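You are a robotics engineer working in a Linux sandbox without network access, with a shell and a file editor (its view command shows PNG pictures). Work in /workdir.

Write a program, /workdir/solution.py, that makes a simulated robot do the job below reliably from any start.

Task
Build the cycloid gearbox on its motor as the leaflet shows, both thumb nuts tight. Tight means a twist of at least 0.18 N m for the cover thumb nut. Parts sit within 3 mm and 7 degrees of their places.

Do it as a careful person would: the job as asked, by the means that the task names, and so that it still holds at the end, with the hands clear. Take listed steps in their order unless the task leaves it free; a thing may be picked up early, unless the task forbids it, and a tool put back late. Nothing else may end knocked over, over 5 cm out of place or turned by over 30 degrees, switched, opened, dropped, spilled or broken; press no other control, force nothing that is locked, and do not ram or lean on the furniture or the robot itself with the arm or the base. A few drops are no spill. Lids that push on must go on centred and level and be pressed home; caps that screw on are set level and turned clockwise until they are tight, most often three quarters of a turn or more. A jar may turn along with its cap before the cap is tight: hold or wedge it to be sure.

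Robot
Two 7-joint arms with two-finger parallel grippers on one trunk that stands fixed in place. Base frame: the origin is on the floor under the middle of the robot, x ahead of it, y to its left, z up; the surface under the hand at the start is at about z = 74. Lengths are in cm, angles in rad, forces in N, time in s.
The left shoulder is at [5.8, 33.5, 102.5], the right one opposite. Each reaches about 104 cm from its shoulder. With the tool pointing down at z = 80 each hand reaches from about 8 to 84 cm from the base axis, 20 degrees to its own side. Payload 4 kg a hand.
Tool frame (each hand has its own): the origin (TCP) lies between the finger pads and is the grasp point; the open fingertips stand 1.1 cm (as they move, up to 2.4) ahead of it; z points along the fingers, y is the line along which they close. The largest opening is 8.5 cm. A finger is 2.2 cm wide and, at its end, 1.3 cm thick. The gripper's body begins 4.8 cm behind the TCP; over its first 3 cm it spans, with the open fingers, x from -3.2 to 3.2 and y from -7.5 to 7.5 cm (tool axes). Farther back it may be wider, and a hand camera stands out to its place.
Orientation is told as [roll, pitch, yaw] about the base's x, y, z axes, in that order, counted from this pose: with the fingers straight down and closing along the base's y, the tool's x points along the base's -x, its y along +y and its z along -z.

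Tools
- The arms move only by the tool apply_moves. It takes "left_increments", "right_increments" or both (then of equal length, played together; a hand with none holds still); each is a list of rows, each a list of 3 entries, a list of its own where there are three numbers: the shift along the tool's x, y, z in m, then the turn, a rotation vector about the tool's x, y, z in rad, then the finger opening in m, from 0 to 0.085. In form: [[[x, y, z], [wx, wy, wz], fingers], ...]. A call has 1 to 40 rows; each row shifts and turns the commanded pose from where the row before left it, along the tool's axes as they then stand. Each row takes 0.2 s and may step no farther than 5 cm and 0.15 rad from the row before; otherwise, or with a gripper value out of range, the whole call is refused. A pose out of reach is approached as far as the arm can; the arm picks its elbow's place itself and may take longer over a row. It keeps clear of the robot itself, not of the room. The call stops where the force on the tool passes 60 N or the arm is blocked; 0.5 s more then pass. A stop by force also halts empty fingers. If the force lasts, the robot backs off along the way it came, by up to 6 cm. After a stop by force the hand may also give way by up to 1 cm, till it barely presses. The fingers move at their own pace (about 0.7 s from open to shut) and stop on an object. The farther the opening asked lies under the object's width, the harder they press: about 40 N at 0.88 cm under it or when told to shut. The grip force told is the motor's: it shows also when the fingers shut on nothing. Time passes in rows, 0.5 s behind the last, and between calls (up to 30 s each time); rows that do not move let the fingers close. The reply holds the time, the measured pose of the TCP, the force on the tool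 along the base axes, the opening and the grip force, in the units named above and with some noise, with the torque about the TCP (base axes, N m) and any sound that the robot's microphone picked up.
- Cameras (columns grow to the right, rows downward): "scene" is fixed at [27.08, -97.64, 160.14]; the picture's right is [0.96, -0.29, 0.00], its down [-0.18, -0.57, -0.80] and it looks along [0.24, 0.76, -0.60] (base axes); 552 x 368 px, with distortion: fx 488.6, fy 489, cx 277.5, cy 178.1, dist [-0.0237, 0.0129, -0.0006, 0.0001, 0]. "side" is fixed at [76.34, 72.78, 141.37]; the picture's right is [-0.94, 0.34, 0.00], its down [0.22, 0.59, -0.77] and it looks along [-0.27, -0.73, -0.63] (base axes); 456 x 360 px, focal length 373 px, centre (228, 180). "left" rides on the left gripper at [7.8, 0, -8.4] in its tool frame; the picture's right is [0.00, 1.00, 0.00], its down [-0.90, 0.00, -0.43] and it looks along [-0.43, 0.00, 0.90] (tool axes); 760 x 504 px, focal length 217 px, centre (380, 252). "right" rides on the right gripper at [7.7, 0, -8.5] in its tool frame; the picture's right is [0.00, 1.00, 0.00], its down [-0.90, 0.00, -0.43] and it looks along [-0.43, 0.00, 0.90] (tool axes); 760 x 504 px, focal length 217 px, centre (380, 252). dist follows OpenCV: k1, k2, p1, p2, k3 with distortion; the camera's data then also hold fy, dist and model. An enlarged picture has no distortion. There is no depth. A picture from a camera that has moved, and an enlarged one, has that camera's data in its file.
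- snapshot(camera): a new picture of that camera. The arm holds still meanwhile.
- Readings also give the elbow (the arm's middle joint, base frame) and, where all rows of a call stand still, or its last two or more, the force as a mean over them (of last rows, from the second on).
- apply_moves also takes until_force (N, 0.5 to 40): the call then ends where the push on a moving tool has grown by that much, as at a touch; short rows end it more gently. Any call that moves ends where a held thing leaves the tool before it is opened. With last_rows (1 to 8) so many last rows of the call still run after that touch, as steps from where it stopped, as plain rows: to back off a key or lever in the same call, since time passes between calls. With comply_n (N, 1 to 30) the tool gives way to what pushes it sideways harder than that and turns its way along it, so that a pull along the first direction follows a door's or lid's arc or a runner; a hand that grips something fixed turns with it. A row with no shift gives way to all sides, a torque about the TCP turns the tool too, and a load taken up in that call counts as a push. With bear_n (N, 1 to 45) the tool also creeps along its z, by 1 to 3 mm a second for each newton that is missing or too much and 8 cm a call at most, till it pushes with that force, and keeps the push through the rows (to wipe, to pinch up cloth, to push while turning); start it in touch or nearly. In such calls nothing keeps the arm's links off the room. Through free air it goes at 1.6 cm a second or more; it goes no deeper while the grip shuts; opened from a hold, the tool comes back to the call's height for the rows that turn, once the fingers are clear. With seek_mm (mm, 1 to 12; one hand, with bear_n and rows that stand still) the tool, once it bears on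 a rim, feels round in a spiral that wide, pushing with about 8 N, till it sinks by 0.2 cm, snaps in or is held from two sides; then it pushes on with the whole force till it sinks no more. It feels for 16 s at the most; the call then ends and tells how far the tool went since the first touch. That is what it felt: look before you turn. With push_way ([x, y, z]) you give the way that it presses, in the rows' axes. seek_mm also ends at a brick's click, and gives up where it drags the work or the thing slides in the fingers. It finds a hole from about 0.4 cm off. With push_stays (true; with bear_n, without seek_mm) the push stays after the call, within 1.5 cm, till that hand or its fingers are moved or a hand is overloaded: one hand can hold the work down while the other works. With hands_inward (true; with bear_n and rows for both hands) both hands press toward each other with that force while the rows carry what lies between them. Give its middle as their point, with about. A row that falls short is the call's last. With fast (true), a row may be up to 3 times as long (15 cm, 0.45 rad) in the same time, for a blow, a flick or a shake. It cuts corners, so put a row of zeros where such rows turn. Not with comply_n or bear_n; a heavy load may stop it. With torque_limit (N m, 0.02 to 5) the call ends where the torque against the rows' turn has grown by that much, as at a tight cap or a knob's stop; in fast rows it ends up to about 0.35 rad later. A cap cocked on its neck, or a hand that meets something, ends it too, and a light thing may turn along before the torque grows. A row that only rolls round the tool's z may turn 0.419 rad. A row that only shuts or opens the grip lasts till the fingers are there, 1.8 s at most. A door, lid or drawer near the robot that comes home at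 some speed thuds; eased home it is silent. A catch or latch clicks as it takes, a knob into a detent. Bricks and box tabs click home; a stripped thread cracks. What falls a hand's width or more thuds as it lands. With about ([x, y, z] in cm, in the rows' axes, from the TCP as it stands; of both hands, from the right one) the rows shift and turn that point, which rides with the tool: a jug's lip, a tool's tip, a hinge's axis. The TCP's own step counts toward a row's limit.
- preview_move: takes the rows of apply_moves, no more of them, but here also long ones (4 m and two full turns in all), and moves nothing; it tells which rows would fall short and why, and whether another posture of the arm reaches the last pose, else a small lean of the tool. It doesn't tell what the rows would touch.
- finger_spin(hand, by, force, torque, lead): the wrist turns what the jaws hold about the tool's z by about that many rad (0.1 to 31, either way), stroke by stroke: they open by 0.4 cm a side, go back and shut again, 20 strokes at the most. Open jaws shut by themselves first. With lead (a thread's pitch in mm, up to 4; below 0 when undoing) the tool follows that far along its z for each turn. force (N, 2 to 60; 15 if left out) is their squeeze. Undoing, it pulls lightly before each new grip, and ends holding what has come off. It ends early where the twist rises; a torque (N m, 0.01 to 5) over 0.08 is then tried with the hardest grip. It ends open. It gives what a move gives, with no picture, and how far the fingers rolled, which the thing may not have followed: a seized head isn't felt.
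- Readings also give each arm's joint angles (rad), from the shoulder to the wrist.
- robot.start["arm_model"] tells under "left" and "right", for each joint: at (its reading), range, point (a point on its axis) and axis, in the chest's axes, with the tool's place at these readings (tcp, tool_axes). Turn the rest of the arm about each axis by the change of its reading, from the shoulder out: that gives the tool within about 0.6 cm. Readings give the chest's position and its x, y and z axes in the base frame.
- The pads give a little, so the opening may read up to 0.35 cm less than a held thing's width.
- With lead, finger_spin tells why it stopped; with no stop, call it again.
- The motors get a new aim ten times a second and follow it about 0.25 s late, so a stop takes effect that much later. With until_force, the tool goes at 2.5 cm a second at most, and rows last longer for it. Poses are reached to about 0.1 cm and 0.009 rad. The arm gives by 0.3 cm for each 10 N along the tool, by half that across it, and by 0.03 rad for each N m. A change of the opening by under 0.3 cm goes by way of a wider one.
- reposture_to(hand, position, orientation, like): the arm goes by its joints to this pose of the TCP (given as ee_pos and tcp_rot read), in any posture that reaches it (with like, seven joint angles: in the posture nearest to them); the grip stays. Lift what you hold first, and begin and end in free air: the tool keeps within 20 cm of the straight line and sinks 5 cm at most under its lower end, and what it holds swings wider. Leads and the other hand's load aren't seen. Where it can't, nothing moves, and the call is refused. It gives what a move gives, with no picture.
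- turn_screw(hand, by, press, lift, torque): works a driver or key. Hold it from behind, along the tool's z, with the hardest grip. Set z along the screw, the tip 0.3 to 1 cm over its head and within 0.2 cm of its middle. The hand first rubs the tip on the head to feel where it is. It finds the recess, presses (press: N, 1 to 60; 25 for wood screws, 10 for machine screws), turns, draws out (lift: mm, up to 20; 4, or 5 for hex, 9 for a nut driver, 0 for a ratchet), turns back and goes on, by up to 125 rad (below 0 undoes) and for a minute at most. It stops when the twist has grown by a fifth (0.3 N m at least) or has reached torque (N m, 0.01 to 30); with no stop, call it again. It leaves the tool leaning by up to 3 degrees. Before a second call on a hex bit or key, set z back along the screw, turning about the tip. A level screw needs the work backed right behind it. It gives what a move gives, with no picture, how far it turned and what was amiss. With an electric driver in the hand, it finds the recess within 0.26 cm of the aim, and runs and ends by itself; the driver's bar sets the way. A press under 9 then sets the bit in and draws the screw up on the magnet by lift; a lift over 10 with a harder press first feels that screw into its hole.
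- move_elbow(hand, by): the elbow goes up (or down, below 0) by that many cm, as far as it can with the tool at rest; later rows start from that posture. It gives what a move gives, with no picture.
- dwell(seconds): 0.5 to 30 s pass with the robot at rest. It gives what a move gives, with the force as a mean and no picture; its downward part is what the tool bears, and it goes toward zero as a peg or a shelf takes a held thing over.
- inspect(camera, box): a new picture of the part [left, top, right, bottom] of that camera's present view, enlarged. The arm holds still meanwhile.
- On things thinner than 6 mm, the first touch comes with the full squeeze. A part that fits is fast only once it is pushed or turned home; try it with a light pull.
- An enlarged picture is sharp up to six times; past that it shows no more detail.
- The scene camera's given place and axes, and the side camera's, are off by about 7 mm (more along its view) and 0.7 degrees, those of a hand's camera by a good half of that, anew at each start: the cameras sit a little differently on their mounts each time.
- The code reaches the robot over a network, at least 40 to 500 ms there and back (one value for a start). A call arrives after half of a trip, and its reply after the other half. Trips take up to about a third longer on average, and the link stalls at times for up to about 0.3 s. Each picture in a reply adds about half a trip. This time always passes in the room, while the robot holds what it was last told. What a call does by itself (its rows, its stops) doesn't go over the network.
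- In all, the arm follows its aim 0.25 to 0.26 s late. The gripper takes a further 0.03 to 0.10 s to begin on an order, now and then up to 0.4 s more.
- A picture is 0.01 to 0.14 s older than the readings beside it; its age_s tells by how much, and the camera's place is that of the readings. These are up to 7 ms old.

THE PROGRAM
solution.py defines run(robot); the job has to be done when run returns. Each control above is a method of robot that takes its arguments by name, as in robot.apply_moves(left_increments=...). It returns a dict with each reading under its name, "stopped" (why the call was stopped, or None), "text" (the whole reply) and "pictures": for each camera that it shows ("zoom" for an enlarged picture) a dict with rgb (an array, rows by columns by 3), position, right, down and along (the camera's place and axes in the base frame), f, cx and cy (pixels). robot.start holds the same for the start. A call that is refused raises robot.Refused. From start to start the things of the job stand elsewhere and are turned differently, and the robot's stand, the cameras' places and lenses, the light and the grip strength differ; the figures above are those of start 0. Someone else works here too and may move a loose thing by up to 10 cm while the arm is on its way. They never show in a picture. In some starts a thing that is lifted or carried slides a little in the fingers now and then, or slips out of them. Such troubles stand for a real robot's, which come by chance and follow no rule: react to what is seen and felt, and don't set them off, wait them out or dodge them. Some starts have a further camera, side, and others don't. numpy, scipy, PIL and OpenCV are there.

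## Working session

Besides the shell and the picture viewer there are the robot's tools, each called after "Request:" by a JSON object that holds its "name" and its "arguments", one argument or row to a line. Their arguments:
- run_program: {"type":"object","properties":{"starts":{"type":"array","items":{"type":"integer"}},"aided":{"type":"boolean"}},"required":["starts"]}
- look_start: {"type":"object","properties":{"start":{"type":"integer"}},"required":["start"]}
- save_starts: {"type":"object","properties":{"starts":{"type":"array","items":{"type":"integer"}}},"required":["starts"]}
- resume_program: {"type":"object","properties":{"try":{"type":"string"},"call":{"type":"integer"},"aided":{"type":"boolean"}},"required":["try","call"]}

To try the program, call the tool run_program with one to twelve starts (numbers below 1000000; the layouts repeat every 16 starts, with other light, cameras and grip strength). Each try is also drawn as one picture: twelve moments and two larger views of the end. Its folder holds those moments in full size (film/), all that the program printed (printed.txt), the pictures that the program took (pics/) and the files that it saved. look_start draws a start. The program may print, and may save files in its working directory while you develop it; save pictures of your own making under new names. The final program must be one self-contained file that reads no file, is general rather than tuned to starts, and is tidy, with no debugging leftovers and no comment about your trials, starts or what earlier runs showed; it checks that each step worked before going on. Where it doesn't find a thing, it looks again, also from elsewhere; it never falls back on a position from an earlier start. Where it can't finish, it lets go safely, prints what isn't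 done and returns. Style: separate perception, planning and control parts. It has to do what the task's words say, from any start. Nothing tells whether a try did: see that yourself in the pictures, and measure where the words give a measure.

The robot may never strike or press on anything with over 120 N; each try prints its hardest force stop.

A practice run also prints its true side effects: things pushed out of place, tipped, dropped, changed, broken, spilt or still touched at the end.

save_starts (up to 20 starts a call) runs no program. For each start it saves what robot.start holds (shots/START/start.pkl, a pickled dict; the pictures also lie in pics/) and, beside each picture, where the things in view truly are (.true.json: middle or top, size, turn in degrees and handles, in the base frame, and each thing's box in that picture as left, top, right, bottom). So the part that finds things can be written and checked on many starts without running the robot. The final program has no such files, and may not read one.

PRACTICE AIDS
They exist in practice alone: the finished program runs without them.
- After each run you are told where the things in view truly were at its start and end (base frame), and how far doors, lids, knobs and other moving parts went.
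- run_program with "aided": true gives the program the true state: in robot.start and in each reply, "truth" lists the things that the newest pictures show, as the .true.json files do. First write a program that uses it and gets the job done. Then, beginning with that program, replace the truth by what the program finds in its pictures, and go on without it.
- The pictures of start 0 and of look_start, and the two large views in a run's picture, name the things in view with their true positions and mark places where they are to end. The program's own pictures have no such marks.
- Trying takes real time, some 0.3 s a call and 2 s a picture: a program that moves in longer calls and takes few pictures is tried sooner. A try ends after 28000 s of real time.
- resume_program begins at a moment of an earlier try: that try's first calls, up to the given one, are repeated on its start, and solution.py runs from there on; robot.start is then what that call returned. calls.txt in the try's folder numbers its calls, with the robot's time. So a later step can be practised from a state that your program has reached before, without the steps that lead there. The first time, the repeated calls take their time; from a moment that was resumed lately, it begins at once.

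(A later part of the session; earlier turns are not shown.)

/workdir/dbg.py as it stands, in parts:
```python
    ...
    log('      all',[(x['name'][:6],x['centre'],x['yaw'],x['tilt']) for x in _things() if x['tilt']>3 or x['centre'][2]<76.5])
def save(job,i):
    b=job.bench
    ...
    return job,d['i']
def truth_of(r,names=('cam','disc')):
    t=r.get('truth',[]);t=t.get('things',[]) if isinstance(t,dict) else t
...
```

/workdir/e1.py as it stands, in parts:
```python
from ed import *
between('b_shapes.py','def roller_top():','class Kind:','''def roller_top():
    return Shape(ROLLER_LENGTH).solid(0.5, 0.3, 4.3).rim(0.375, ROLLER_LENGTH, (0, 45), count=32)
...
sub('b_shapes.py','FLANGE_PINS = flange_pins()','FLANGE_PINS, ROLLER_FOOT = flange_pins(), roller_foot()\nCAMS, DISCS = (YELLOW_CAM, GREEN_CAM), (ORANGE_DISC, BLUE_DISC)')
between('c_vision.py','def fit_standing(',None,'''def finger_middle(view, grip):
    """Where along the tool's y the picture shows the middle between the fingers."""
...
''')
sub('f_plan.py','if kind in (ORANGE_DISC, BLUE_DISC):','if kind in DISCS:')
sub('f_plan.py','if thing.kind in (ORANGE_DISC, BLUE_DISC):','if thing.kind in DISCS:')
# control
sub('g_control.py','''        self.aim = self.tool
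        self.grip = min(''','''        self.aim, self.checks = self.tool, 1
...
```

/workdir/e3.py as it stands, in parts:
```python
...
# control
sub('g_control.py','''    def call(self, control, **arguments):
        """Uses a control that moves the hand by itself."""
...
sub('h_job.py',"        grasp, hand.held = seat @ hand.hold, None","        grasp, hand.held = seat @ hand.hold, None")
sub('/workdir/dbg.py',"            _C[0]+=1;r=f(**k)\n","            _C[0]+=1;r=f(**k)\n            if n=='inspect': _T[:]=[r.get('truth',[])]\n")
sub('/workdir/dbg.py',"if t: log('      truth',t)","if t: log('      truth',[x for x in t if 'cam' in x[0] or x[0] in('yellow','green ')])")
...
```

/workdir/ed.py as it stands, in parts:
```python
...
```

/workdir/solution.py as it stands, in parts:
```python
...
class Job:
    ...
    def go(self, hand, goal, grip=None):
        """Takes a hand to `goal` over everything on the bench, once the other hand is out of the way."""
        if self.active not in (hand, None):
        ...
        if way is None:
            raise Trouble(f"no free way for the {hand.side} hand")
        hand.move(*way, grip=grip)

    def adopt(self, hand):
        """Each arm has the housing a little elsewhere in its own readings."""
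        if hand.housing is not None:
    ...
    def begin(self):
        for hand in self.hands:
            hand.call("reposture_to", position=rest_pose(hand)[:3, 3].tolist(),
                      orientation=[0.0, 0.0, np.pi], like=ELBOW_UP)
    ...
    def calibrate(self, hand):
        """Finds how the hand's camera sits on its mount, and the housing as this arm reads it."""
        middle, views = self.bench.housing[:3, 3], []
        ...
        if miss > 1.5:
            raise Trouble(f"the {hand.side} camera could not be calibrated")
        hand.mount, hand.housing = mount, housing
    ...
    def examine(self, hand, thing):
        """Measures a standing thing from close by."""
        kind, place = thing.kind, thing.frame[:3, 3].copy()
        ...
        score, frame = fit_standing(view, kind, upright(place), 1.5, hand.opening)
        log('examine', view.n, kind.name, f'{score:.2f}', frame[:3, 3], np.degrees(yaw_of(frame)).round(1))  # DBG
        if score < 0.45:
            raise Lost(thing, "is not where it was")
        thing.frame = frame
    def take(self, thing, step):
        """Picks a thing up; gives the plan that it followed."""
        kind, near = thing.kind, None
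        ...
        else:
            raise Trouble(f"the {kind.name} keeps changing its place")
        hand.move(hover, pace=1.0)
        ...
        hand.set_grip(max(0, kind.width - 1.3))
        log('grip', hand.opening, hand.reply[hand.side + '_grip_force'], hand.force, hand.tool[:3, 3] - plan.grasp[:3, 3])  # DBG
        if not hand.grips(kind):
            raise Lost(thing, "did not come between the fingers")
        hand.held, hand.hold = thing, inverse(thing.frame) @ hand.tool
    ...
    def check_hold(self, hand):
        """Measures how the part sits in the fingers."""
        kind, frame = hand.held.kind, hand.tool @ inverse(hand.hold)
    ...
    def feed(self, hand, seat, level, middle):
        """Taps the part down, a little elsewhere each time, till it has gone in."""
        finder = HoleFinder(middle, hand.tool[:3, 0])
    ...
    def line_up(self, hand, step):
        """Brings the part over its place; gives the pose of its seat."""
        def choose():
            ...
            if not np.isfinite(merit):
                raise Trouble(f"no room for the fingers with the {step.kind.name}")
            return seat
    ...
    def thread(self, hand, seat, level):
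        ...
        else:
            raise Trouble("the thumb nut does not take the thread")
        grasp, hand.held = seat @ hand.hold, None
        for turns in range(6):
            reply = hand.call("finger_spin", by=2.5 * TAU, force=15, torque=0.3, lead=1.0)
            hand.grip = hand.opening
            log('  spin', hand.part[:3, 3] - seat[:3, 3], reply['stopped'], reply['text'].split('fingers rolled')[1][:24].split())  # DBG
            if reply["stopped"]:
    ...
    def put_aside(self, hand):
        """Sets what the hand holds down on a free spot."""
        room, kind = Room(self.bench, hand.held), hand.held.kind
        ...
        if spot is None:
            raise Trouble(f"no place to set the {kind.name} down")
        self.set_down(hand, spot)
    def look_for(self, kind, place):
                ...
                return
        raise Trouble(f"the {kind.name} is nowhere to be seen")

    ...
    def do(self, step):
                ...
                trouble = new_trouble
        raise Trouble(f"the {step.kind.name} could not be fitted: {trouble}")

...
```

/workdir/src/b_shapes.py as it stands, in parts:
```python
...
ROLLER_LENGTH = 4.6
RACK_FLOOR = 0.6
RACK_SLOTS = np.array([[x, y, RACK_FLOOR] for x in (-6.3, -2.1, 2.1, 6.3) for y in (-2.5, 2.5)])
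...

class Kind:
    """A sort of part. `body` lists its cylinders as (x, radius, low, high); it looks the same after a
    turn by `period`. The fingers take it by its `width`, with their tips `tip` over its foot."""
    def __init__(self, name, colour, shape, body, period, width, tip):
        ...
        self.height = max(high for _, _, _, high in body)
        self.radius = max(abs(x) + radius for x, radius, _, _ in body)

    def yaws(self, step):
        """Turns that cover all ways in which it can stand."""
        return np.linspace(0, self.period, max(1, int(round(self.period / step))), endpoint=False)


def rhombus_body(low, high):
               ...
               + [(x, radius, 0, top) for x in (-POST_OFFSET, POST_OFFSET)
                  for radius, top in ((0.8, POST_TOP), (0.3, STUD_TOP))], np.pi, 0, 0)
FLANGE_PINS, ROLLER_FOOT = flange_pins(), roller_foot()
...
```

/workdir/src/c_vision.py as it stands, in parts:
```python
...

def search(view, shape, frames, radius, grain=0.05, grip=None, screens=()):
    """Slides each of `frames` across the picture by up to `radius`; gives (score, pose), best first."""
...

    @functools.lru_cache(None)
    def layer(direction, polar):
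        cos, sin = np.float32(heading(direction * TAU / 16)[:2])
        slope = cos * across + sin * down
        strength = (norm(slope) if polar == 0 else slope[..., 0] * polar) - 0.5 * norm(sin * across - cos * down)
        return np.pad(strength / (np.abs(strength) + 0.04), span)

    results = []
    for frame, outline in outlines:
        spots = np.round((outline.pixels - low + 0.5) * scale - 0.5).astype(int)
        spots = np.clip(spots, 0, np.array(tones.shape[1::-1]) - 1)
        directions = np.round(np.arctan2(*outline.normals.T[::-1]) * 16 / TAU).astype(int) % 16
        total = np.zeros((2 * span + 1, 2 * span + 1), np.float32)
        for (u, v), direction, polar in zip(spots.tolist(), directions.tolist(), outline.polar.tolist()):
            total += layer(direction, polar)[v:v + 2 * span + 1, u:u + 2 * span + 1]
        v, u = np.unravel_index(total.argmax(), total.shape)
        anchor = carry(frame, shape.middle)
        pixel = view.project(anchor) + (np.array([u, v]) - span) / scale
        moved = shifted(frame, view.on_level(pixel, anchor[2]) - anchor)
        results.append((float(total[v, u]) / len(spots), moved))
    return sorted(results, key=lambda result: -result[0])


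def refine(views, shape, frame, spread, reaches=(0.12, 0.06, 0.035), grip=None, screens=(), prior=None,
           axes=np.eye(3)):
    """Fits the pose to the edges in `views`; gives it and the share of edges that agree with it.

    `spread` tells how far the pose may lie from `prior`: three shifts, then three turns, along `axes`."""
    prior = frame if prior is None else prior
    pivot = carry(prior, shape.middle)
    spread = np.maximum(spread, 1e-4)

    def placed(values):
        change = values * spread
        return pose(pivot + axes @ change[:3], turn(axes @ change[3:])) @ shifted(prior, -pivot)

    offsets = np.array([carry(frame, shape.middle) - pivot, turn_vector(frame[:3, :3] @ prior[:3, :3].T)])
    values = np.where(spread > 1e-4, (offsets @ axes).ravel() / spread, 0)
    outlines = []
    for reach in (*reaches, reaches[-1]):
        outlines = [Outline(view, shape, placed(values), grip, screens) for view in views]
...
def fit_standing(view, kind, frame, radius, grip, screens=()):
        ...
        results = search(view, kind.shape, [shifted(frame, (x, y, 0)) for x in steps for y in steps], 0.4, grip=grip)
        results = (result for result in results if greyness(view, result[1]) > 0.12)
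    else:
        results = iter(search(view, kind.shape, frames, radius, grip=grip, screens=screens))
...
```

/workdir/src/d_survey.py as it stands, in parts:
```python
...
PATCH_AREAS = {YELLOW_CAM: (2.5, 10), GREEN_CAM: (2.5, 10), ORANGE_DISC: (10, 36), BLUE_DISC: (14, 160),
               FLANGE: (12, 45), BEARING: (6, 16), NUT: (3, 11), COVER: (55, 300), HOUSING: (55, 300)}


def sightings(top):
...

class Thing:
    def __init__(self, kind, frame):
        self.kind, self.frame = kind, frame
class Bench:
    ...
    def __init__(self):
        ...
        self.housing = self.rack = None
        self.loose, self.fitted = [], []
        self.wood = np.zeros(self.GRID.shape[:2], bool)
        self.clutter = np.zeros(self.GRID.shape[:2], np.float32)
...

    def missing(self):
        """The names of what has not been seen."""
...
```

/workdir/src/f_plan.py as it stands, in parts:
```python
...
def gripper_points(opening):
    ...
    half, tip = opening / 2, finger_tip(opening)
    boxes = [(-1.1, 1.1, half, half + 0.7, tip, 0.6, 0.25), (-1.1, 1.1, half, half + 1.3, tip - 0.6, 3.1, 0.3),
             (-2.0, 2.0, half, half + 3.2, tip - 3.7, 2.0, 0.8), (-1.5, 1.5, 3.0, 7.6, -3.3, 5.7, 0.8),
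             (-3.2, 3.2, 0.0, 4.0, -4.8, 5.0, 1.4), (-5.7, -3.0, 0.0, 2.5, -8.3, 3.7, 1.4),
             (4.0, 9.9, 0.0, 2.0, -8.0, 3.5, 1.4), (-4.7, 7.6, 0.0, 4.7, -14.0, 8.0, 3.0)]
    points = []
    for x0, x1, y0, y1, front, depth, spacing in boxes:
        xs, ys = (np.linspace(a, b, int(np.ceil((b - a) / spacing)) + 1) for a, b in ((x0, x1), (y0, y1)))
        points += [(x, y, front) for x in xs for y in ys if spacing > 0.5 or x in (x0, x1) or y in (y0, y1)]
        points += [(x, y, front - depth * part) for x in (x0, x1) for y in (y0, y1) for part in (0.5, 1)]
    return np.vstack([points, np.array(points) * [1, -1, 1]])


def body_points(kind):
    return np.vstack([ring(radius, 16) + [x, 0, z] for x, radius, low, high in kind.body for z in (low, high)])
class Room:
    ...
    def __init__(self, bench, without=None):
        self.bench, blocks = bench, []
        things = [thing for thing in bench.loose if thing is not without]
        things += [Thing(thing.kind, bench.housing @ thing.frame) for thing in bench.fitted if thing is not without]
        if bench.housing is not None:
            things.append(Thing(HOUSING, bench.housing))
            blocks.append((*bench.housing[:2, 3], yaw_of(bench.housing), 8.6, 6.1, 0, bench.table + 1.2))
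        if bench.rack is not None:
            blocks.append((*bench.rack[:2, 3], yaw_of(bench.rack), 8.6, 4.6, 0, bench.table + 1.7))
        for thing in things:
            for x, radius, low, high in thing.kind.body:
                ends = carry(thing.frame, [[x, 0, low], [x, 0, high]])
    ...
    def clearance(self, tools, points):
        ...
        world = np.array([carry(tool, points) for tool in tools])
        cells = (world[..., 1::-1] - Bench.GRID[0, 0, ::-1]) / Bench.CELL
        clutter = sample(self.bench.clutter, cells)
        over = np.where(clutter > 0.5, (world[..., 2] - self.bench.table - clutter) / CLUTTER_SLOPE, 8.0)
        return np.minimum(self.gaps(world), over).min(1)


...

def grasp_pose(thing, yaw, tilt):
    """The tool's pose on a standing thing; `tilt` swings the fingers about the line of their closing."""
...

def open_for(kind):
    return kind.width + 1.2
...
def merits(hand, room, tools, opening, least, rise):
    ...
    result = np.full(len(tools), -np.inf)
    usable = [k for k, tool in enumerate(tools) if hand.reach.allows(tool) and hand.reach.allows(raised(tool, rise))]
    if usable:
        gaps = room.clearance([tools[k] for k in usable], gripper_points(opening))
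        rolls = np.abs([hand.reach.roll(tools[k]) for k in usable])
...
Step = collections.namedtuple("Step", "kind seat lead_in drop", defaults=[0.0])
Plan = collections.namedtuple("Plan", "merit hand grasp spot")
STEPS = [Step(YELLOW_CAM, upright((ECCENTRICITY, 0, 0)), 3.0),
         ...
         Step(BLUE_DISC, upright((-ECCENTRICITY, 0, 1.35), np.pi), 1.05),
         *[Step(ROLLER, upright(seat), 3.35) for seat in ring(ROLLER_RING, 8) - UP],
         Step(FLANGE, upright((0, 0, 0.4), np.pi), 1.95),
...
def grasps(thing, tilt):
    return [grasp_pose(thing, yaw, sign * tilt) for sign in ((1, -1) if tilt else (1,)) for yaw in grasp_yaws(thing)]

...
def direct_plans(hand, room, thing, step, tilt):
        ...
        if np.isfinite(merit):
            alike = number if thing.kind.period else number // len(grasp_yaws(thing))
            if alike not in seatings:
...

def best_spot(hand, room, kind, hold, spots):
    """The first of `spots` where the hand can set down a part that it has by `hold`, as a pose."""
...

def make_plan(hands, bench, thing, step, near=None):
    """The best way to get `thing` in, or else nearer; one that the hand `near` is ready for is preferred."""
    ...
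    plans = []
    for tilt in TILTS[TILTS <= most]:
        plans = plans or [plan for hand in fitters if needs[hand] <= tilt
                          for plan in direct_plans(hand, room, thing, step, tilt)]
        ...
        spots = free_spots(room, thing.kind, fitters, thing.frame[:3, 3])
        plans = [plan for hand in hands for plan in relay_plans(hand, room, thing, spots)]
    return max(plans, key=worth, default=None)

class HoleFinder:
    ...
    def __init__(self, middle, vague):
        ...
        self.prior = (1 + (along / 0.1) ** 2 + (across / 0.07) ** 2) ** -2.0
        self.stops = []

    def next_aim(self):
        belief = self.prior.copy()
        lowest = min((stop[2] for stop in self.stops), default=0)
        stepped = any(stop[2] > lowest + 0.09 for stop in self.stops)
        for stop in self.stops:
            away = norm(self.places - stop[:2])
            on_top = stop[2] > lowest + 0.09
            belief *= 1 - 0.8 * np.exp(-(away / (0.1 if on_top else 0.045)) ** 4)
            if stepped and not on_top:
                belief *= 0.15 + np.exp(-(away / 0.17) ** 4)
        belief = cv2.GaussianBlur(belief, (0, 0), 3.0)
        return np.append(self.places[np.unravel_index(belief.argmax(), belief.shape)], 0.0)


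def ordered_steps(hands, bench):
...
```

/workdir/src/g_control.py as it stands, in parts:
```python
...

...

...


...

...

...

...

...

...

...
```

```bash
cd /workdir; cp -r src src_027; cat > e4.py <<'E'
from ed import *
# ---------------------------------------------------------------- shapes
sub('b_shapes.py','''class Kind:
''','''def tumbled_shape(cylinders):
    """The edges of a stack of cylinders (radius, low, high) that may lie any way up."""
    shape = Shape(max(high for _, _, high in cylinders) / 2)
    for radius, low, high in cylinders:
        shape.solid(radius, low, high).rim(radius, high).rim(radius, low, (90, 180))
        if high - low > 0.6:
            shape.shaft(radius, low + 0.15, high - 0.15, count=int(6 * (high - low)))
    return shape


class Kind:
''')
sub('b_shapes.py','''        self.radius = max(abs(x) + radius for x, radius, _, _ in body)
''','''        self.radius = max(abs(x) + radius for x, radius, _, _ in body)
        self.tumbled, self.most_lean, self.rests = shape, 0.8, ()

    def topples(self, cylinders, most_lean, rests):
        """Marks a part that can fall over; it is stood up again by way of the leans in `rests`."""
        self.tumbled, self.most_lean, self.rests = tumbled_shape(cylinders), most_lean, rests
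''')
sub('b_shapes.py','((0.8, POST_TOP), (0.3, STUD_TOP))','((0.8, POST_TOP), (0.5, STUD_TOP))')
sub('b_shapes.py','''KIT = [''','''for cam in CAMS:
    cam.topples([(1.1, 0.12, 1.17), (1.33, 0, 0.12)], np.pi, (0.3, 1.78))
ROLLER.topples([(0.5, 0.04, ROLLER_LENGTH - 0.04)], np.pi / 2, (0, np.pi / 2))
FLANGE.topples([(2.39, 2.0, 2.45), (0.84, 2.65, 5.75)], 2.2, (0, 1.41))
NUT.topples([(1.37, 0, 1.5)], np.pi / 2, (0, np.pi / 2))
KIT = [''')
# ---------------------------------------------------------------- vision
between('c_vision.py','def search(view','def refine(','''class Slider:
    """Scores outlines that lie among `pixels` at every shift across the picture of up to `radius`."""

    def __init__(self, view, pixels, resolution, radius, grain):
        self.low = np.maximum(pixels.min(0) - radius / resolution - 8, 0).astype(int)
        high = (pixels.max(0) + radius / resolution + 9).astype(int)
        self.scale = min(1.0, resolution / grain)
        self.span = int(np.ceil(radius * self.scale / resolution))
        tones = cv2.resize(view.tones[self.low[1]:high[1], self.low[0]:high[0]], None, fx=self.scale, fy=self.scale,
                           interpolation=cv2.INTER_AREA)
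        self.down, self.across = np.gradient(cv2.GaussianBlur(tones, (0, 0), 0.8), axis=(0, 1))
        self.layers = {}

    def layer(self, direction, polar):
        if (direction, polar) not in self.layers:
            cos, sin = np.float32(heading(direction * TAU / 16)[:2])
            slope, skew = cos * self.across + sin * self.down, sin * self.across - cos * self.down
            strength = (norm(slope) if polar == 0 else slope[..., 0] * polar) - 0.5 * norm(skew)
            self.layers[direction, polar] = np.pad(strength / (np.abs(strength) + 0.04), self.span)
        return self.layers[direction, polar]

    def scores(self, outline):
        size = 2 * self.span + 1
        spots = np.round((outline.pixels - self.low + 0.5) * self.scale - 0.5).astype(int)
        spots = np.clip(spots, 0, np.array(self.down.shape[1::-1]) - 1)
        directions = np.round(np.arctan2(*outline.normals.T[::-1]) * 16 / TAU).astype(int) % 16
        total = np.zeros((size, size), np.float32)
        for (u, v), direction, polar in zip(spots.tolist(), directions.tolist(), outline.polar.tolist()):
            total += self.layer(direction, polar)[v:v + size, u:u + size]
        return total

    def cells(self, shifts):
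        """The rows and columns of the scores for shifts given in pixels."""
        return tuple(np.clip(np.round(shifts * self.scale).astype(int) + self.span, 0, 2 * self.span).T[::-1])


def search(view, shape, frames, radius, grain=0.05, grip=None, screens=()):
    """Slides each of `frames` across the picture by up to `radius`; gives (score, pose), best first."""
    outlines = [(frame, Outline(view, shape, frame, grip, screens)) for frame in frames]
    outlines = [(frame, outline) for frame, outline in outlines if len(outline.points) >= 8]
    if not outlines:
        return []
    pixels = [outline.pixels for _, outline in outlines]
    slider = Slider(view, np.vstack(pixels), view.cm_per_pixel(carry(frames[0], shape.middle)), radius, grain)
    results = []
    for frame, outline in outlines:
        total = slider.scores(outline) / max(len(outline.points), 0.8 * max(map(len, pixels)))
        v, u = np.unravel_index(total.argmax(), total.shape)
        anchor = carry(frame, shape.middle)
        pixel = view.project(anchor) + (np.array([u, v]) - slider.span) / slider.scale
        results.append((float(total[v, u]), shifted(frame, view.on_level(pixel, anchor[2]) - anchor)))
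    return sorted(results, key=lambda result: -result[0])


''')
sub('c_vision.py','''        results = (result for result in results if greyness(view, result[1]) > 0.12)
''','''        results = ((score, found) for score, found in results if greyness(view, found) > 0.12
                   and not behind_fingers(view, carry(found, [kind.shape.middle]), grip)[0])
''')
# ---------------------------------------------------------------- survey
sub('d_survey.py','''class Thing:
''','''def attitudes(kind):
    """Rotations that cover the ways in which a part may have come to lie."""
    spins = [0.0] if kind.rests else kind.yaws(0.13)
    for lean in np.arange(0, kind.most_lean + 0.01, TAU / 32):
        for axis, spin in itertools.product(ring(1.0, max(1, round(32 * np.sin(lean)))), spins):
            yield turn(lean * axis) @ turn(spin * UP)


def locate(views, kind, middle, radius, possible):
    """The score and the pose of a part that lies any way up, about `middle` and where `possible` allows."""
    shape, grain = kind.tumbled, max(0.08, kind.radius / 30)
    across, upward = np.arange(-radius, radius, grain), np.arange(-2.4, 2.5, 2 * grain)
    places = middle + np.stack(np.meshgrid(across, across, upward), -1).reshape(-1, 3)
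    places = places[possible(places)]
    if not len(places):
        return 0.0, None
    tops = [TopView(view, middle[2], grain) for view in views]
    extent = middle + ring(max(kind.radius, kind.height), 8)
    sliders = [Slider(top, top.project(extent), grain, radius + 2.0, grain) for top in tops]
    cells = [slider.cells(top.project(places) - top.project(middle)) for top, slider in zip(tops, sliders)]
    guesses = []
    for rotation in attitudes(kind):
        frame = pose(middle - rotation @ shape.middle, rotation)
        outlines = [Outline(top, shape, frame) for top in tops]
        total = sum((slider.scores(outline) / max(len(outline.points), 8))[cell]
                    for slider, outline, cell in zip(sliders, outlines, cells))
        guesses.append((total.max(), shifted(frame, places[total.argmax()] - middle)))
    guesses.sort(key=lambda guess: -guess[0])
    fits = [refine(views, shape, frame, (0.4, 0.4, 0.4, 0.15, 0.15, 0.15), (0.25, 0.12, 0.06))[0]
            for _, frame in guesses[:8]]
    scores = [np.mean([edge_score(top, shape, fit, None) for top in tops]) for fit in fits]
    return max(scores), fits[np.argmax(scores)]


class Thing:
''')
sub('d_survey.py','''COVER: (55, 300), HOUSING: (55, 300)}
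''','''COVER: (55, 300), HOUSING: (55, 300)}
STRAY_AREAS = {ROLLER: (1.2, 9), **{kind: (least / 3, 1.5 * most) for kind, (least, most) in PATCH_AREAS.items()}}
''')
sub('d_survey.py','''        self.loose, self.fitted = [], []
''','''        self.loose, self.fitted, self.bumps = [], [], []
''')
sub('d_survey.py','''    def missing(self):''','''    def things(self, without=None):
        """All that is known to be there, with its pose in the base frame."""
        things = [thing for thing in self.loose if thing is not without]
        things += [Thing(thing.kind, self.housing @ thing.frame) for thing in self.fitted if thing is not without]
        return things + [Thing(HOUSING, self.housing)] * (self.housing is not None)

    def floor_of(self, thing):
        """The height on which a thing stands upright, on the bench or in the rack; None if it does not."""
        floors = self.table + np.array([0, RACK_FLOOR * (thing.kind is ROLLER and distance(thing.frame, self.rack) < 8)])
        gaps = np.abs(thing.frame[2, 3] - floors)
        return floors[gaps.argmin()] if gaps.min() < 0.35 and lean_of(thing.frame) < 0.08 else None

    def strays(self, view, kind):
        """Where a wide view shows patches of the kind's colour that no known thing accounts for."""
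        top, (least, most) = TopView(view, self.table), STRAY_AREAS[kind]
        known = [(top.project(carry(thing.frame, thing.kind.shape.middle)), (thing.kind.radius + 1) / 2)
                 for thing in self.things() if thing.kind.colour == kind.colour]
        places = []
        for patch in top.patches:
            if (patch.colour == kind.colour and least < patch.area < most
                    and all(norm(pixel - patch.middle) * top.grain > near for pixel, near in known)):
                low, high = (top.on_level(patch.middle, self.table + z) for z in (2.0, PLATE_HEIGHT + 2.5))
                if patch.wood > 0.25 and self.lookup(self.margin, low[None, None]) > 0:
                    places.append(low)
                if kind.colour != "grey" and norm((high - self.housing[:3, 3])[:2]) < 8:
                    places.append(high)
        return places

    def hiding_places(self):
        """Where a part is hard to tell from afar: on the housing, around its foot and on the rack."""
        return [*carry(self.housing, [(x, 0, 2.5) for x in (0, -4.5, 4.5)]),
                *carry(self.housing, [(x, y, 2.5 - PLATE_HEIGHT) for x in (-6, 0, 6) for y in (-5.5, 5.5)]),
                *carry(self.rack, [(x, 0, 2.5) for x in (0, -6, 6)])]

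    def lookup(self, layer, points):
        """What one of the maps holds under rows of points."""
        return sample(layer, (points[..., 1::-1] - self.GRID[0, 0, ::-1]) / self.CELL)

    def missing(self):''')
# ---------------------------------------------------------------- planning
between('f_plan.py','    boxes = [(-1.1','def body_points','''    boxes = [(-1.1, 1.1, half, half + 0.7, tip, 0.6, 0.25), (-1.1, 1.1, half, half + 1.3, tip - 0.6, 3.1, 0.3),
             (-2.0, 2.0, half, half + 3.2, tip - 3.7, 2.0, 0.7), (-1.5, 1.5, 3.0, 7.6, -3.3, 5.7, 0.7),
             (-3.2, 3.2, 0.0, 4.0, -4.8, 5.0, 0.7), (-5.7, -3.0, 0.0, 2.5, -8.3, 3.7, 0.7),
             (4.0, 9.9, 0.0, 2.0, -8.0, 3.5, 0.7), (-4.7, 7.6, 0.0, 4.7, -14.0, 8.0, 2.0)]
    points = []
    for x0, x1, y0, y1, front, depth, spacing in boxes:
        xs, ys = (np.linspace(a, b, int(np.ceil((b - a) / spacing)) + 1) for a, b in ((x0, x1), (y0, y1)))
        points += [(x, y, front) for x in xs for y in ys if spacing > 0.5 or x in (x0, x1) or y in (y0, y1)]
        points += [(x, y, front - depth * part) for x in (x0, x1) for y in (y0, y1) for part in (0.25, 0.5, 0.75, 1)]
    return np.vstack([points, np.array(points) * [1, -1, 1]])


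''')
sub('f_plan.py','''        things = [thing for thing in bench.loose if thing is not without]
        things += [Thing(thing.kind, bench.housing @ thing.frame) for thing in bench.fitted if thing is not without]
        if bench.housing is not None:
            things.append(Thing(HOUSING, bench.housing))
''','''        if bench.housing is not None:
''')
sub('f_plan.py','        for thing in things:\n','        for thing in bench.things(without):\n')
sub('f_plan.py','''        cells = (world[..., 1::-1] - Bench.GRID[0, 0, ::-1]) / Bench.CELL
        clutter = sample(self.bench.clutter, cells)
        over = np.where(clutter > 0.5, (world[..., 2] - self.bench.table - clutter) / CLUTTER_SLOPE, 8.0)
        return np.minimum(self.gaps(world), over).min(1)
''','''        clutter, height = self.bench.lookup(self.bench.clutter, world), world[..., 2] - self.bench.table
        over = np.where((clutter > 0.5) | (height < 0.12), (height - clutter) / CLUTTER_SLOPE, 8.0)
        return np.minimum(self.gaps(world), over).min(1)

    def bumped_at(self, tool):
        """Whether a hand has met something unforeseen in about this pose."""
        return any(distance(tool, bump) < 2.0 and norm(turn_vector(tool[:3, :3] @ bump[:3, :3].T)) < 0.6
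                   for bump in self.bench.bumps)
''')
between('f_plan.py','def grasp_pose','def open_for','''@functools.lru_cache(None)
def top_holds(kind, tilt):
    """Poses of the tool in the part's frame, with the fingers swung by `tilt` about the line of their closing.

    A disc is taken between a lobe and the valley opposite; everything else is round where it is held."""
    holds = []
    for yaw in np.pi / 2 + (np.arange(14) * TAU / 14 if kind in DISCS else np.arange(36) * TAU / 36):
        tool = tool_pose((0, 0, 0), yaw, tilt_toward(heading(yaw), tilt))
        toward_low_corner = -0.5 * np.clip(tilt / 0.3, -1, 1)
        point = (kind.tip + (1.1 - abs(toward_low_corner)) * abs(np.sin(tilt))) * UP
        if kind in DISCS:
            lobe = np.cos(7 * (yaw + np.pi / 2)) * (1 if kind is ORANGE_DISC else -1)
            point = point + 0.15 * lobe * heading(yaw + np.pi / 2)
        holds.append(shifted(tool, point - carry(tool, (-toward_low_corner, 0, finger_tip(kind.width)))))
    return holds


def resting(kind, lean):
    """The pose of a part that leans toward +x and touches the level 0, with its middle over the origin."""
    rotation = turn((0, lean, 0))
    lowest = (body_points(kind) @ rotation[2]).min()
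    return pose((-np.sin(lean) * kind.height / 2, 0, -lowest), rotation)


def side_hold(kind, swing, leans):
    """The deepest grip with the fingers swung by `swing` from the part's axis toward its +x, such that
    the fingertips stay off the bench while the part rests at each of `leans`; None if there is none."""
    _, _, low, high = min(kind.body, key=lambda cylinder: abs(2 * cylinder[1] - kind.width))
    rotation, tip = turn((0, swing, 0)) @ FINGERS_DOWN, finger_tip(kind.width)
    x, back, height = (grid.ravel() for grid in np.meshgrid(np.arange(-19, 20) * 0.05, np.arange(2, 17) * 0.05,
                                                            np.linspace(low + 0.15, high - 0.15, 15)))
    places = height[:, None] * UP - np.stack([x, 0 * x, tip - back], 1) @ rotation.T
    corners = places[:, None] + np.array([(-1.1, 0, tip), (1.1, 0, tip)]) @ rotation.T
    gaps = np.min([carry(resting(kind, lean), corners)[..., 2] for lean in leans] + [corners[..., 2] - low], (0, 2))
    depth = np.minimum(np.minimum(1.1 - np.abs(x), back), 0.5)
    merit = np.where(gaps > 0.19, depth - 0.03 * np.abs(height - (low + high) / 2), -np.inf)
    return pose(places[merit.argmax()], rotation) if np.isfinite(merit.max()) else None


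''')
sub('f_plan.py','''    usable = [k for k, tool in enumerate(tools) if hand.reach.allows(tool) and hand.reach.allows(raised(tool, rise))]
''','''    usable = [k for k, tool in enumerate(tools)
              if hand.reach.allows(tool) and hand.reach.allows(raised(tool, rise)) and not room.bumped_at(tool)]
''')
sub('f_plan.py','''    return [grasp_pose(thing, yaw, sign * tilt) for sign in ((1, -1) if tilt else (1,)) for yaw in grasp_yaws(thing)]''',
'''    return [thing.frame @ hold for sign in ((1, -1) if tilt else (1,)) for hold in top_holds(thing.kind, sign * tilt)]''')
sub('f_plan.py','number // len(grasp_yaws(thing))','number // len(top_holds(thing.kind, 0.0))')
between('f_plan.py','def best_spot','def make_plan','''def best_spot(hand, room, kind, hold, spots, lean=0.0):
    """The first of `spots` where the hand can set down a part that it has by `hold`, as a pose.

    A part that is laid on its side must also lie so that the hand can stand it up from there."""
    rest = resting(kind, lean)
    tools = [rest @ hold] + [tool_pose((1.0, 0, 2.5), 0.0, (0, 0.9, 0))] * (lean > 1)
    for spot in spots[:300:3]:
        if norm((spot - hand.reach.shoulder)[:2]) < ARM_SPAN + WRIST_TO_TCP * norm(tools[0][:2, 2]):
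            frames = [upright(spot, yaw) for yaw in np.arange(24) * TAU / 24]
            values = sum(merits(hand, room, [frame @ tool for frame in frames], open_for(kind), 0.8, 4.0)
                         for tool in tools)
            if np.isfinite(values.max()):
                return frames[values.argmax()] @ rest
    return None


def relay_plans(hand, room, thing, spots):
    """Ways to bring `thing` to one of `spots`, with the fingers tilted no more than it takes."""
    plans = []
    for tilt in TILTS:
        tools = grasps(thing, tilt)
        values = merits(hand, room, tools, open_for(thing.kind), 0.1, 4.0)
        if np.isfinite(values.max()):
            tool = tools[values.argmax()]
            spot = best_spot(hand, room, thing.kind, inverse(thing.frame) @ tool, spots)
            if spot is not None:
                plans.append(Plan(values.max() - 1.5 * tilt, hand, tool, spot))
        if len(plans) > 1:
            break
    return plans


def side_frames(thing):
    """The frames that a toppled part may be given, each with its y level and its axis leaning toward +x."""
    kind, axis = thing.kind, thing.frame[:3, 2]
    ends = [(thing.frame[:3, 3], axis)] + [(carry(thing.frame, kind.height * UP), -axis)] * (kind.most_lean < 2)
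    for foot, axis in ends:
        lean = np.arccos(np.clip(axis[2], -1, 1))
        for yaw in np.arange(12) * TAU / 12 if lean > 3.0 else [np.arctan2(axis[1], axis[0])]:
            yield lean, pose(foot, turn(yaw * UP) @ turn((0, lean, 0)))


def righting_plans(hand, room, thing, spots, rest):
    """Ways to take a toppled part from the side and to set it down at the lean `rest`."""
    kind, options = thing.kind, []
    for (lean, frame), tilt in itertools.product(side_frames(thing), np.arange(-10, 11) * 0.1):
        effort = tilt ** 2 + (tilt - lean + rest) ** 2
        hold = side_hold(kind, tilt - lean, (lean, rest)) if abs(tilt - lean + rest) < 1.05 else None
        if hold is not None:
            holds = [hold, hold @ upright((0, 0, 0), np.pi)]
            values = merits(hand, room, [frame @ hold for hold in holds], open_for(kind), 0.1, 4.0)
            options += [(value - effort, frame, hold) for value, hold in zip(values, holds) if np.isfinite(value)]
    for merit, frame, hold in sorted(options, key=lambda option: -option[0])[:8]:
        spot = best_spot(hand, room, kind, hold, spots, rest)
        if spot is not None:
            return [Plan(merit, hand, frame @ hold, spot, frame)]
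    return []


''')
sub('f_plan.py','Plan = collections.namedtuple("Plan", "merit hand grasp spot")','Plan = collections.namedtuple("Plan", "merit hand grasp spot frame", defaults=[None])')
sub('f_plan.py','''    for tilt in TILTS[TILTS <= most]:
''','''    for tilt in TILTS[TILTS <= most] if bench.floor_of(thing) else ():
''')
sub('f_plan.py','''        plans = [plan for hand in hands for plan in relay_plans(hand, room, thing, spots)]
''','''        if lean_of(thing.frame) < 0.9:
            plans = [plan for hand in hands for plan in relay_plans(hand, room, thing, spots)]
        for rest in thing.kind.rests if lean_of(thing.frame) > 0.4 else ():
            plans = plans or [plan for hand in hands for plan in righting_plans(hand, room, thing, spots, rest)]
''')
between('f_plan.py','        self.stops = []\n\n    def next_aim','def ordered_steps','''        self.stops = []

    def note(self, stop, force):
        """A lead-in pushes the part toward the hole."""
        self.stops.append(stop)
        push = np.clip(norm(force[:2]) - 1.3, 0, 1.2)
        self.prior *= np.exp(0.7 * push * np.tanh((self.places - stop[:2]) @ unit(force[:2]) / 0.04))

    def next_aim(self):
        belief = self.prior.copy()
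        lowest = min((stop[2] for stop in self.stops), default=0)
        stepped = any(stop[2] > lowest + 0.09 for stop in self.stops)
        for stop in self.stops:
            away = norm(self.places - stop[:2])
            on_top = stop[2] > lowest + 0.09
            belief *= 1 - 0.8 * np.exp(-(away / (0.1 if on_top else 0.045)) ** 4)
            if stepped and not on_top:
                belief *= 0.15 + np.exp(-(away / 0.17) ** 4)
        belief = cv2.GaussianBlur(belief, (0, 0), 3.0)
        return np.append(self.places[np.unravel_index(belief.argmax(), belief.shape)], 0.0)


''')
# ---------------------------------------------------------------- control
s=open('src/g_control.py').read().replace('self.aim, self.checks = self.tool, 1','self.aim = self.tool').replace('self.aim, self.checks, targets = self.tool, 1, targets[-1:]','XXX');open('src/g_control.py','w').write(s)
between('g_control.py','    def check_aim','    def play','')
between('g_control.py','    def move(self','    def trim','''    def move(self, *targets, grip=None, pace=4.5):
        """Moves through free air, and lets the arm come to rest."""
        for limits in ((0.35, 0.015), (0.8, 0.05)):
            stop = self.play(self.path(targets, pace) + 3 * [targets[-1]], grip)
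            if stop and LEFT_THE_TOOL not in stop:
                raise Trouble(f"the {self.side} hand was stopped: {stop}")
            shift, angle = self.error(targets[-1])
            log('    moved', (self.tool - self.aim)[:3, 3], round(angle, 3))  # DBG
            self.aim = self.tool
            if shift < limits[0] and angle < limits[1]:
                return
            targets = targets if stop else targets[-1:]
        raise Trouble(f"the {self.side} hand fell {shift:.1f} cm and {angle:.2f} rad short")

    def settle(self, target):
        """The joints creep for a while after a move, so it corrects them till the hand stays at `target`."""
        for _ in range(3):
            self.move(target, pace=0.7)
            if distance(self.tool, target) < 0.06:
                return

''')
sub('g_control.py','"left the tool" in (reply["stopped"] or "")','LEFT_THE_TOOL in (reply["stopped"] or "")')
sub('g_control.py','class Trouble(Exception):','LEFT_THE_TOOL = "left the tool"\n\n\nclass Trouble(Exception):')
sub('g_control.py','[0.2, 0.2, 0]','[0.45, 0.45, 0]')
sub('g_control.py','< 0.45\n','< 0.55\n')
between('g_control.py','    def press(self','    def points','')
sub('g_control.py','''    def __init__(self, thing, how):
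        super().__init__(f"the {thing.kind.name} {how}")
        self.thing = thing
''','''    def __init__(self, thing, how):
        super().__init__(f"the {thing.kind.name} {how}")
        self.thing = thing
''')
E
python3 e4.py; cat > src/h_job.py <<'E'
# ======================================================================================
# The job
# ======================================================================================

ELBOW_UP = [-0.5, 0.05, -0.3, 1.7, 0.0, 1.4, 0.3]
SURVEY = {"right": [(58, -34), (80, -34), (80, 0), (58, 0)], "left": [(58, 34), (80, 34)]}
CALIBRATION = [(0.0, 0.0, (3, 0, 18)), (1.2, 0.35, (0, 5, 12)), (2.3, 0.0, (0, 0, 10)), (1.8, -0.3, (8, -6, 15)),
               (0.0, 0.0, (0, 0, 10)), (-1.2, -0.35, (0, -5, 12)), (-1.8, 0.3, (8, 6, 19)), (-2.3, 0.0, (0, 0, 10))]
THREE_SIDES = [(3, 8, 13), (13, 0, 13), (3, -8, 13)]
HOVER = 4.0
NUT_TORQUE = 0.3


def rest_pose(hand):
    return tool_pose((36, 42 * hand.reach.sign, TABLE_HEIGHT + 34), np.pi)


def around(kind, border):
    """Points that enclose a part, in its frame."""
    return np.vstack([ring(kind.radius + border, 12) + z * UP for z in (0, kind.height)])


class Job:
    def __init__(self, robot):
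        self.hands = [Hand(robot, side) for side in SIDES]
        self.bench = Bench()
        self.active = None
        self.last_seen = {}

    # Getting about and looking

    def go(self, hand, goal, grip=None):
        """Takes a hand to `goal` over everything on the bench, once the other hand is out of the way."""
        if self.active not in (hand, None):
            self.go(self.active, rest_pose(self.active))
        self.active = hand
        self.adopt(hand)
        points = hand.points(hand.opening if grip is None else grip)
        way = route(hand, Room(self.bench, hand.held), goal, points)
        if way is None:
            raise Trouble(f"no free way for the {hand.side} hand")
        hand.move(*way, grip=grip)

    def adopt(self, hand):
        """Each arm has the housing a little elsewhere in its own readings."""
        if hand.housing is not None:
            self.bench.housing, self.bench.table = hand.housing, hand.housing[2, 3] - PLATE_HEIGHT

    def hand_for(self, place):
        return min(self.hands, key=lambda hand: norm(hand.reach.shoulder[:2] - place[:2]) - 12 * (hand is self.active))

    def face(self, hand, point, spot, rolls=(0.0, 0.8, -0.8, 1.6, -1.6), lean=(0, 0, 0)):
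        """Brings `point` to `spot` of the tool's frame, if there is a pose for that with room around it."""
        room = Room(self.bench)
        for tool in hand.reach.vantages(point, spot, rolls, lean):
            if room.clearance([tool], gripper_points(8.5))[0] > 0.6:
                self.go(hand, tool, 8.5)
                return True
        return False

    def wide_views(self, hand, places):
        return [hand.picture((380, 140), 1.8) for place in places
                if self.face(hand, np.array([*place[:2], self.bench.table]), (5, 0, 33), (0.0,))]

    def begin(self):
        """Finds the things on the bench and calibrates both cameras on the housing."""
        for hand in self.hands:
            hand.call("reposture_to", position=rest_pose(hand)[:3, 3].tolist(), orientation=[0.0, 0.0, np.pi],
                      like=ELBOW_UP)
        for shift in ((0, 0), (-6, 11), (4, -11)):
            if self.bench.missing():
                self.bench.take_in([view for hand in self.hands
                                    for view in self.wide_views(hand, np.add(SURVEY[hand.side], shift))])
                log('missing', self.bench.missing())  # DBG
        if self.bench.housing is None or self.bench.rack is None:
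            raise Trouble("not found: " + ", ".join(self.bench.missing()))
        if self.bench.housing[1, 0] > 0:
            self.bench.housing = self.bench.housing @ upright((0, 0, 0), np.pi)
        for hand in self.hands[::-1]:
            if not (self.calibrate(hand, 0.0) or self.calibrate(hand, 0.3)):
                raise Trouble(f"the {hand.side} camera could not be calibrated")

    def calibrate(self, hand, twist):
        """Finds how the hand's camera sits on its mount, and the housing as this arm reads it."""
        middle = self.bench.housing[:3, 3]
        views = [hand.look(middle + ring(5.0, 12)) for roll, lean, spot in CALIBRATION
                 if self.face(hand, middle, spot, (roll + twist,), lean * heading(hand.reach.bearing(middle)))]
        mount, housing, miss = calibrate(views, housing_shape(), self.bench.housing)
        log('calib', hand.side, len(views), mount, housing[:3, 3], yaw_of(housing), miss)  # DBG
        if miss < 1.5:
            hand.mount, hand.housing = mount, housing
            self.adopt(hand)
        return miss < 1.5

    def examine(self, hand, thing):
        """Measures a standing thing from close by."""
        kind, frame = thing.kind, upright((*thing.frame[:2, 3], self.bench.floor_of(thing)))
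        view = hand.look(carry(frame, around(kind, 1.3)))
        score, frame = fit_standing(view, kind, frame, 1.5, hand.opening)
        log('examine', view.n, kind.name, f'{score:.2f}', frame[:3, 3], np.degrees(yaw_of(frame)).round(1))  # DBG
        if score < 0.5:
            raise Lost(thing, "is not where it was")
        thing.frame = frame

    def pin_down(self, kind, middle):
        """Looks from three sides for a part that lies any way up near `middle`; tells whether it is there."""
        hand, radius = self.hand_for(middle), 3.3 + 0.2 * kind.radius
        area = middle + ring(radius + max(kind.radius, kind.height / 2) + 1, 12)
        views = [hand.look(area) for spot in THREE_SIDES if self.face(hand, middle, spot)]
        if len(views) < 2:
            return False
        room = Room(self.bench)
        least = 0.0 if KIT.count(kind) > 1 else -np.inf
        score, frame = locate(views, kind, middle, radius,
                              lambda places: (places[:, 2] > self.bench.table + 0.2) & (room.gaps(places) > least))
        dbg_locate(self, views, kind, middle, radius, score, frame)  # DBG
        if score > 0.4:
            self.bench.loose.append(Thing(kind, frame))
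        return score > 0.4

    def likely_places(self, kind, place):
        """Where to look for a part that was last seen at `place`; the likeliest first."""
        def nearest_first(points):
            return sorted(points, key=lambda point: norm(point[:2] - place[:2]))

        def strays(spot):
            views = self.wide_views(self.hand_for(spot), [spot])
            return nearest_first(point for view in views for point in self.bench.strays(view, kind))

        yield from strays(place)
        yield np.array([*place[:2], self.bench.table + 2.3])
        hiding = nearest_first(self.bench.hiding_places())
        yield from (point for point in hiding if norm(point[:2] - place[:2]) < 10)
        for spot in nearest_first(np.vstack(list(SURVEY.values()))):
            yield from strays(spot)
        yield from hiding

    def look_for(self, kind):
        tried = []
        for middle in self.likely_places(kind, self.last_seen.get(kind, self.bench.housing[:3, 3])):
            if all(norm(middle - other) > 2.0 for other in tried):
                if self.pin_down(kind, middle):
                    return
                tried.append(middle)
        raise Unfinished(f"the {kind.name} is nowhere to be seen")

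    # Taking and setting down

    def approach(self, thing, step):
        """Brings a hand over a thing, and measures it from there if it stands; gives the plan for it."""
        near = None
        for _ in range(5):
            plan = make_plan(self.hands, self.bench, thing, step, near)
            if plan is None:
                raise Lost(thing, "cannot be taken as it lies")
            hand, hover = plan.hand, raised(plan.grasp, HOVER)
            log('plan', hand.side, plan.grasp[:3, 3], np.round(tool_angles(plan.grasp)[0], 2), tool_angles(plan.grasp)[1], None if plan.spot is None else (plan.spot[:2, 3], round(lean_of(plan.spot), 2)))  # DBG
            shift, angle = hand.error(hover)
            if near is hand and shift < 1.5 and angle < 0.3:
                return plan
            self.go(hand, hover, open_for(thing.kind))
            if not self.bench.floor_of(thing):
                return plan
            self.examine(hand, thing)
            near = hand
        raise Lost(thing, "keeps changing its place")

    def take(self, thing, step):
        """Picks a thing up; gives the plan that it followed."""
        plan = self.approach(thing, step)
        hand, kind, hover = plan.hand, thing.kind, raised(plan.grasp, HOVER)
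        hand.move(hover, pace=1.0)
        if not hand.lower(plan.grasp, 6):
            hand.trim(plan.grasp)
        elif hand.error(plan.grasp)[0] > 0.25:
            self.bench.bumps.append(plan.grasp)
            raise Lost(thing, "could not be reached: the fingers met something")
        hand.set_grip(max(0, kind.width - 1.3))
        log('grip', hand.opening, hand.reply[hand.side + '_grip_force'], hand.force, hand.tool[:3, 3] - plan.grasp[:3, 3])  # DBG
        if not hand.grips(kind):
            raise Lost(thing, "did not come between the fingers")
        hand.held, hand.hold = thing, inverse(thing.frame if plan.frame is None else plan.frame) @ hand.tool
        hand.move(hover, pace=1.5)
        return plan

    def check_hold(self, hand):
        """Measures how the part sits in the fingers."""
        kind, frame = hand.held.kind, hand.part
        view = hand.look(carry(frame, around(kind, 0.6)))
        score, found = fit_in_hand(view, kind, frame, hand.opening)
        d = lambda f: np.r_[hand.tool[:3, :3].T @ (f[:3, 3] - frame[:3, 3]), hand.tool[:3, :3].T @ turn_vector(f[:3, :3] @ frame[:3, :3].T)]  # DBG
        log('hold', view.n, f'{score:.2f}', d(found), hand.opening, 'abs', carry(inverse(hand.tool), found[:3, 3]))  # DBG
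        dbg_held(hand, found)  # DBG
        slide = (found - frame)[:3, 3] @ hand.tool[:3, 0]
        if score > 0.45:
            hand.hold = inverse(found) @ hand.tool
        if score <= 0.45 or abs(slide) > 0.3 or lean_of(inverse(frame) @ found) > 0.045:
            raise Trouble(f"the {kind.name} has slid in the fingers")

    def let_go(self, hand, opening):
        hand.held = None
        hand.set_grip(opening)

    def lift(self, hand):
        hand.move(hand.reach.drawn_in(raised(hand.aim, HOVER)), pace=1.5)

    def set_down(self, hand, spot):
        thing, goal = hand.held, spot @ hand.hold
        self.go(hand, raised(goal, 2.0))
        touched = hand.lower(raised(goal, -0.9), 2, 0.25)
        log('down', touched, hand.part[:3, 3] - spot[:3, 3], hand.force)  # DBG
        if hand.tool[2, 3] - goal[2, 3] > 1.1:
            self.bench.bumps.append(goal)
            raise Trouble(f"something is in the way of the {thing.kind.name}")
        thing.frame = upright((*hand.part[:2, 3], self.bench.table), yaw_of(spot)) if lean_of(spot) < 1 else spot
        self.let_go(hand, open_for(thing.kind))
        self.lift(hand)
        if lean_of(spot) > 1:
            raise Lost(thing, "may have rolled")

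    def put_aside(self, hand):
        """Sets what the hand holds down on a free spot."""
        room, kind = Room(self.bench, hand.held), hand.held.kind
        spots = free_spots(room, kind, [hand], hand.part[:3, 3])
        for lean in (0.0, *kind.rests):
            spot = best_spot(hand, room, kind, hand.hold, spots, lean)
            if spot is not None:
                return self.set_down(hand, spot)
        raise Unfinished(f"no place to set the {kind.name} down")

    # Putting in

    def line_up(self, hand, step):
        """Brings the part over its place; gives the pose of its seat."""
        for _ in range(2 if step.kind is FLANGE else 1):
            merit, seat = best_seat(hand, Room(self.bench, hand.held), step, hand.hold)
            if not np.isfinite(merit):
                raise Trouble(f"no room for the fingers with the {step.kind.name}")
            self.go(hand, raised(seat, step.lead_in + 1.5) @ hand.hold)
            self.check_hold(hand)
        return seat

    def feed(self, hand, seat, level, middle):
        """Taps the part down, a little elsewhere each time, till it has gone in."""
        kind, finder = hand.held.kind, HoleFinder(middle, hand.tool[:3, 0])
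        force = 8 if kind in CAMS else 3
        for _ in range(20):
            aim = shifted(seat, finder.next_aim()) @ hand.hold
            touched = hand.tap(aim, level + 0.3, 0 if kind is BEARING else -0.3, force)
            stop = hand.part[:3, 3] - seat[:3, 3]
            log('  tap', (aim @ inverse(hand.hold))[:2, 3] - seat[:2, 3], stop, touched, hand.force, turn_vector(hand.part[:3, :3] @ seat[:3, :3].T))  # DBG
            if stop[2] < 0.15:
                return
            if stop[2] < level - 0.4:
                finder, level = HoleFinder(stop, hand.tool[:3, 0]), stop[2]
                force = force if kind is ROLLER else 8
            finder.note(stop, hand.force)
            level = max(stop[2] for stop in finder.stops)
        raise Trouble(f"the {kind.name} does not go in")

    def feed_roller(self, hand, seat, level):
        """Lowers a roller well clear of the discs, since a push on them turns the cams, and then finds its hole."""
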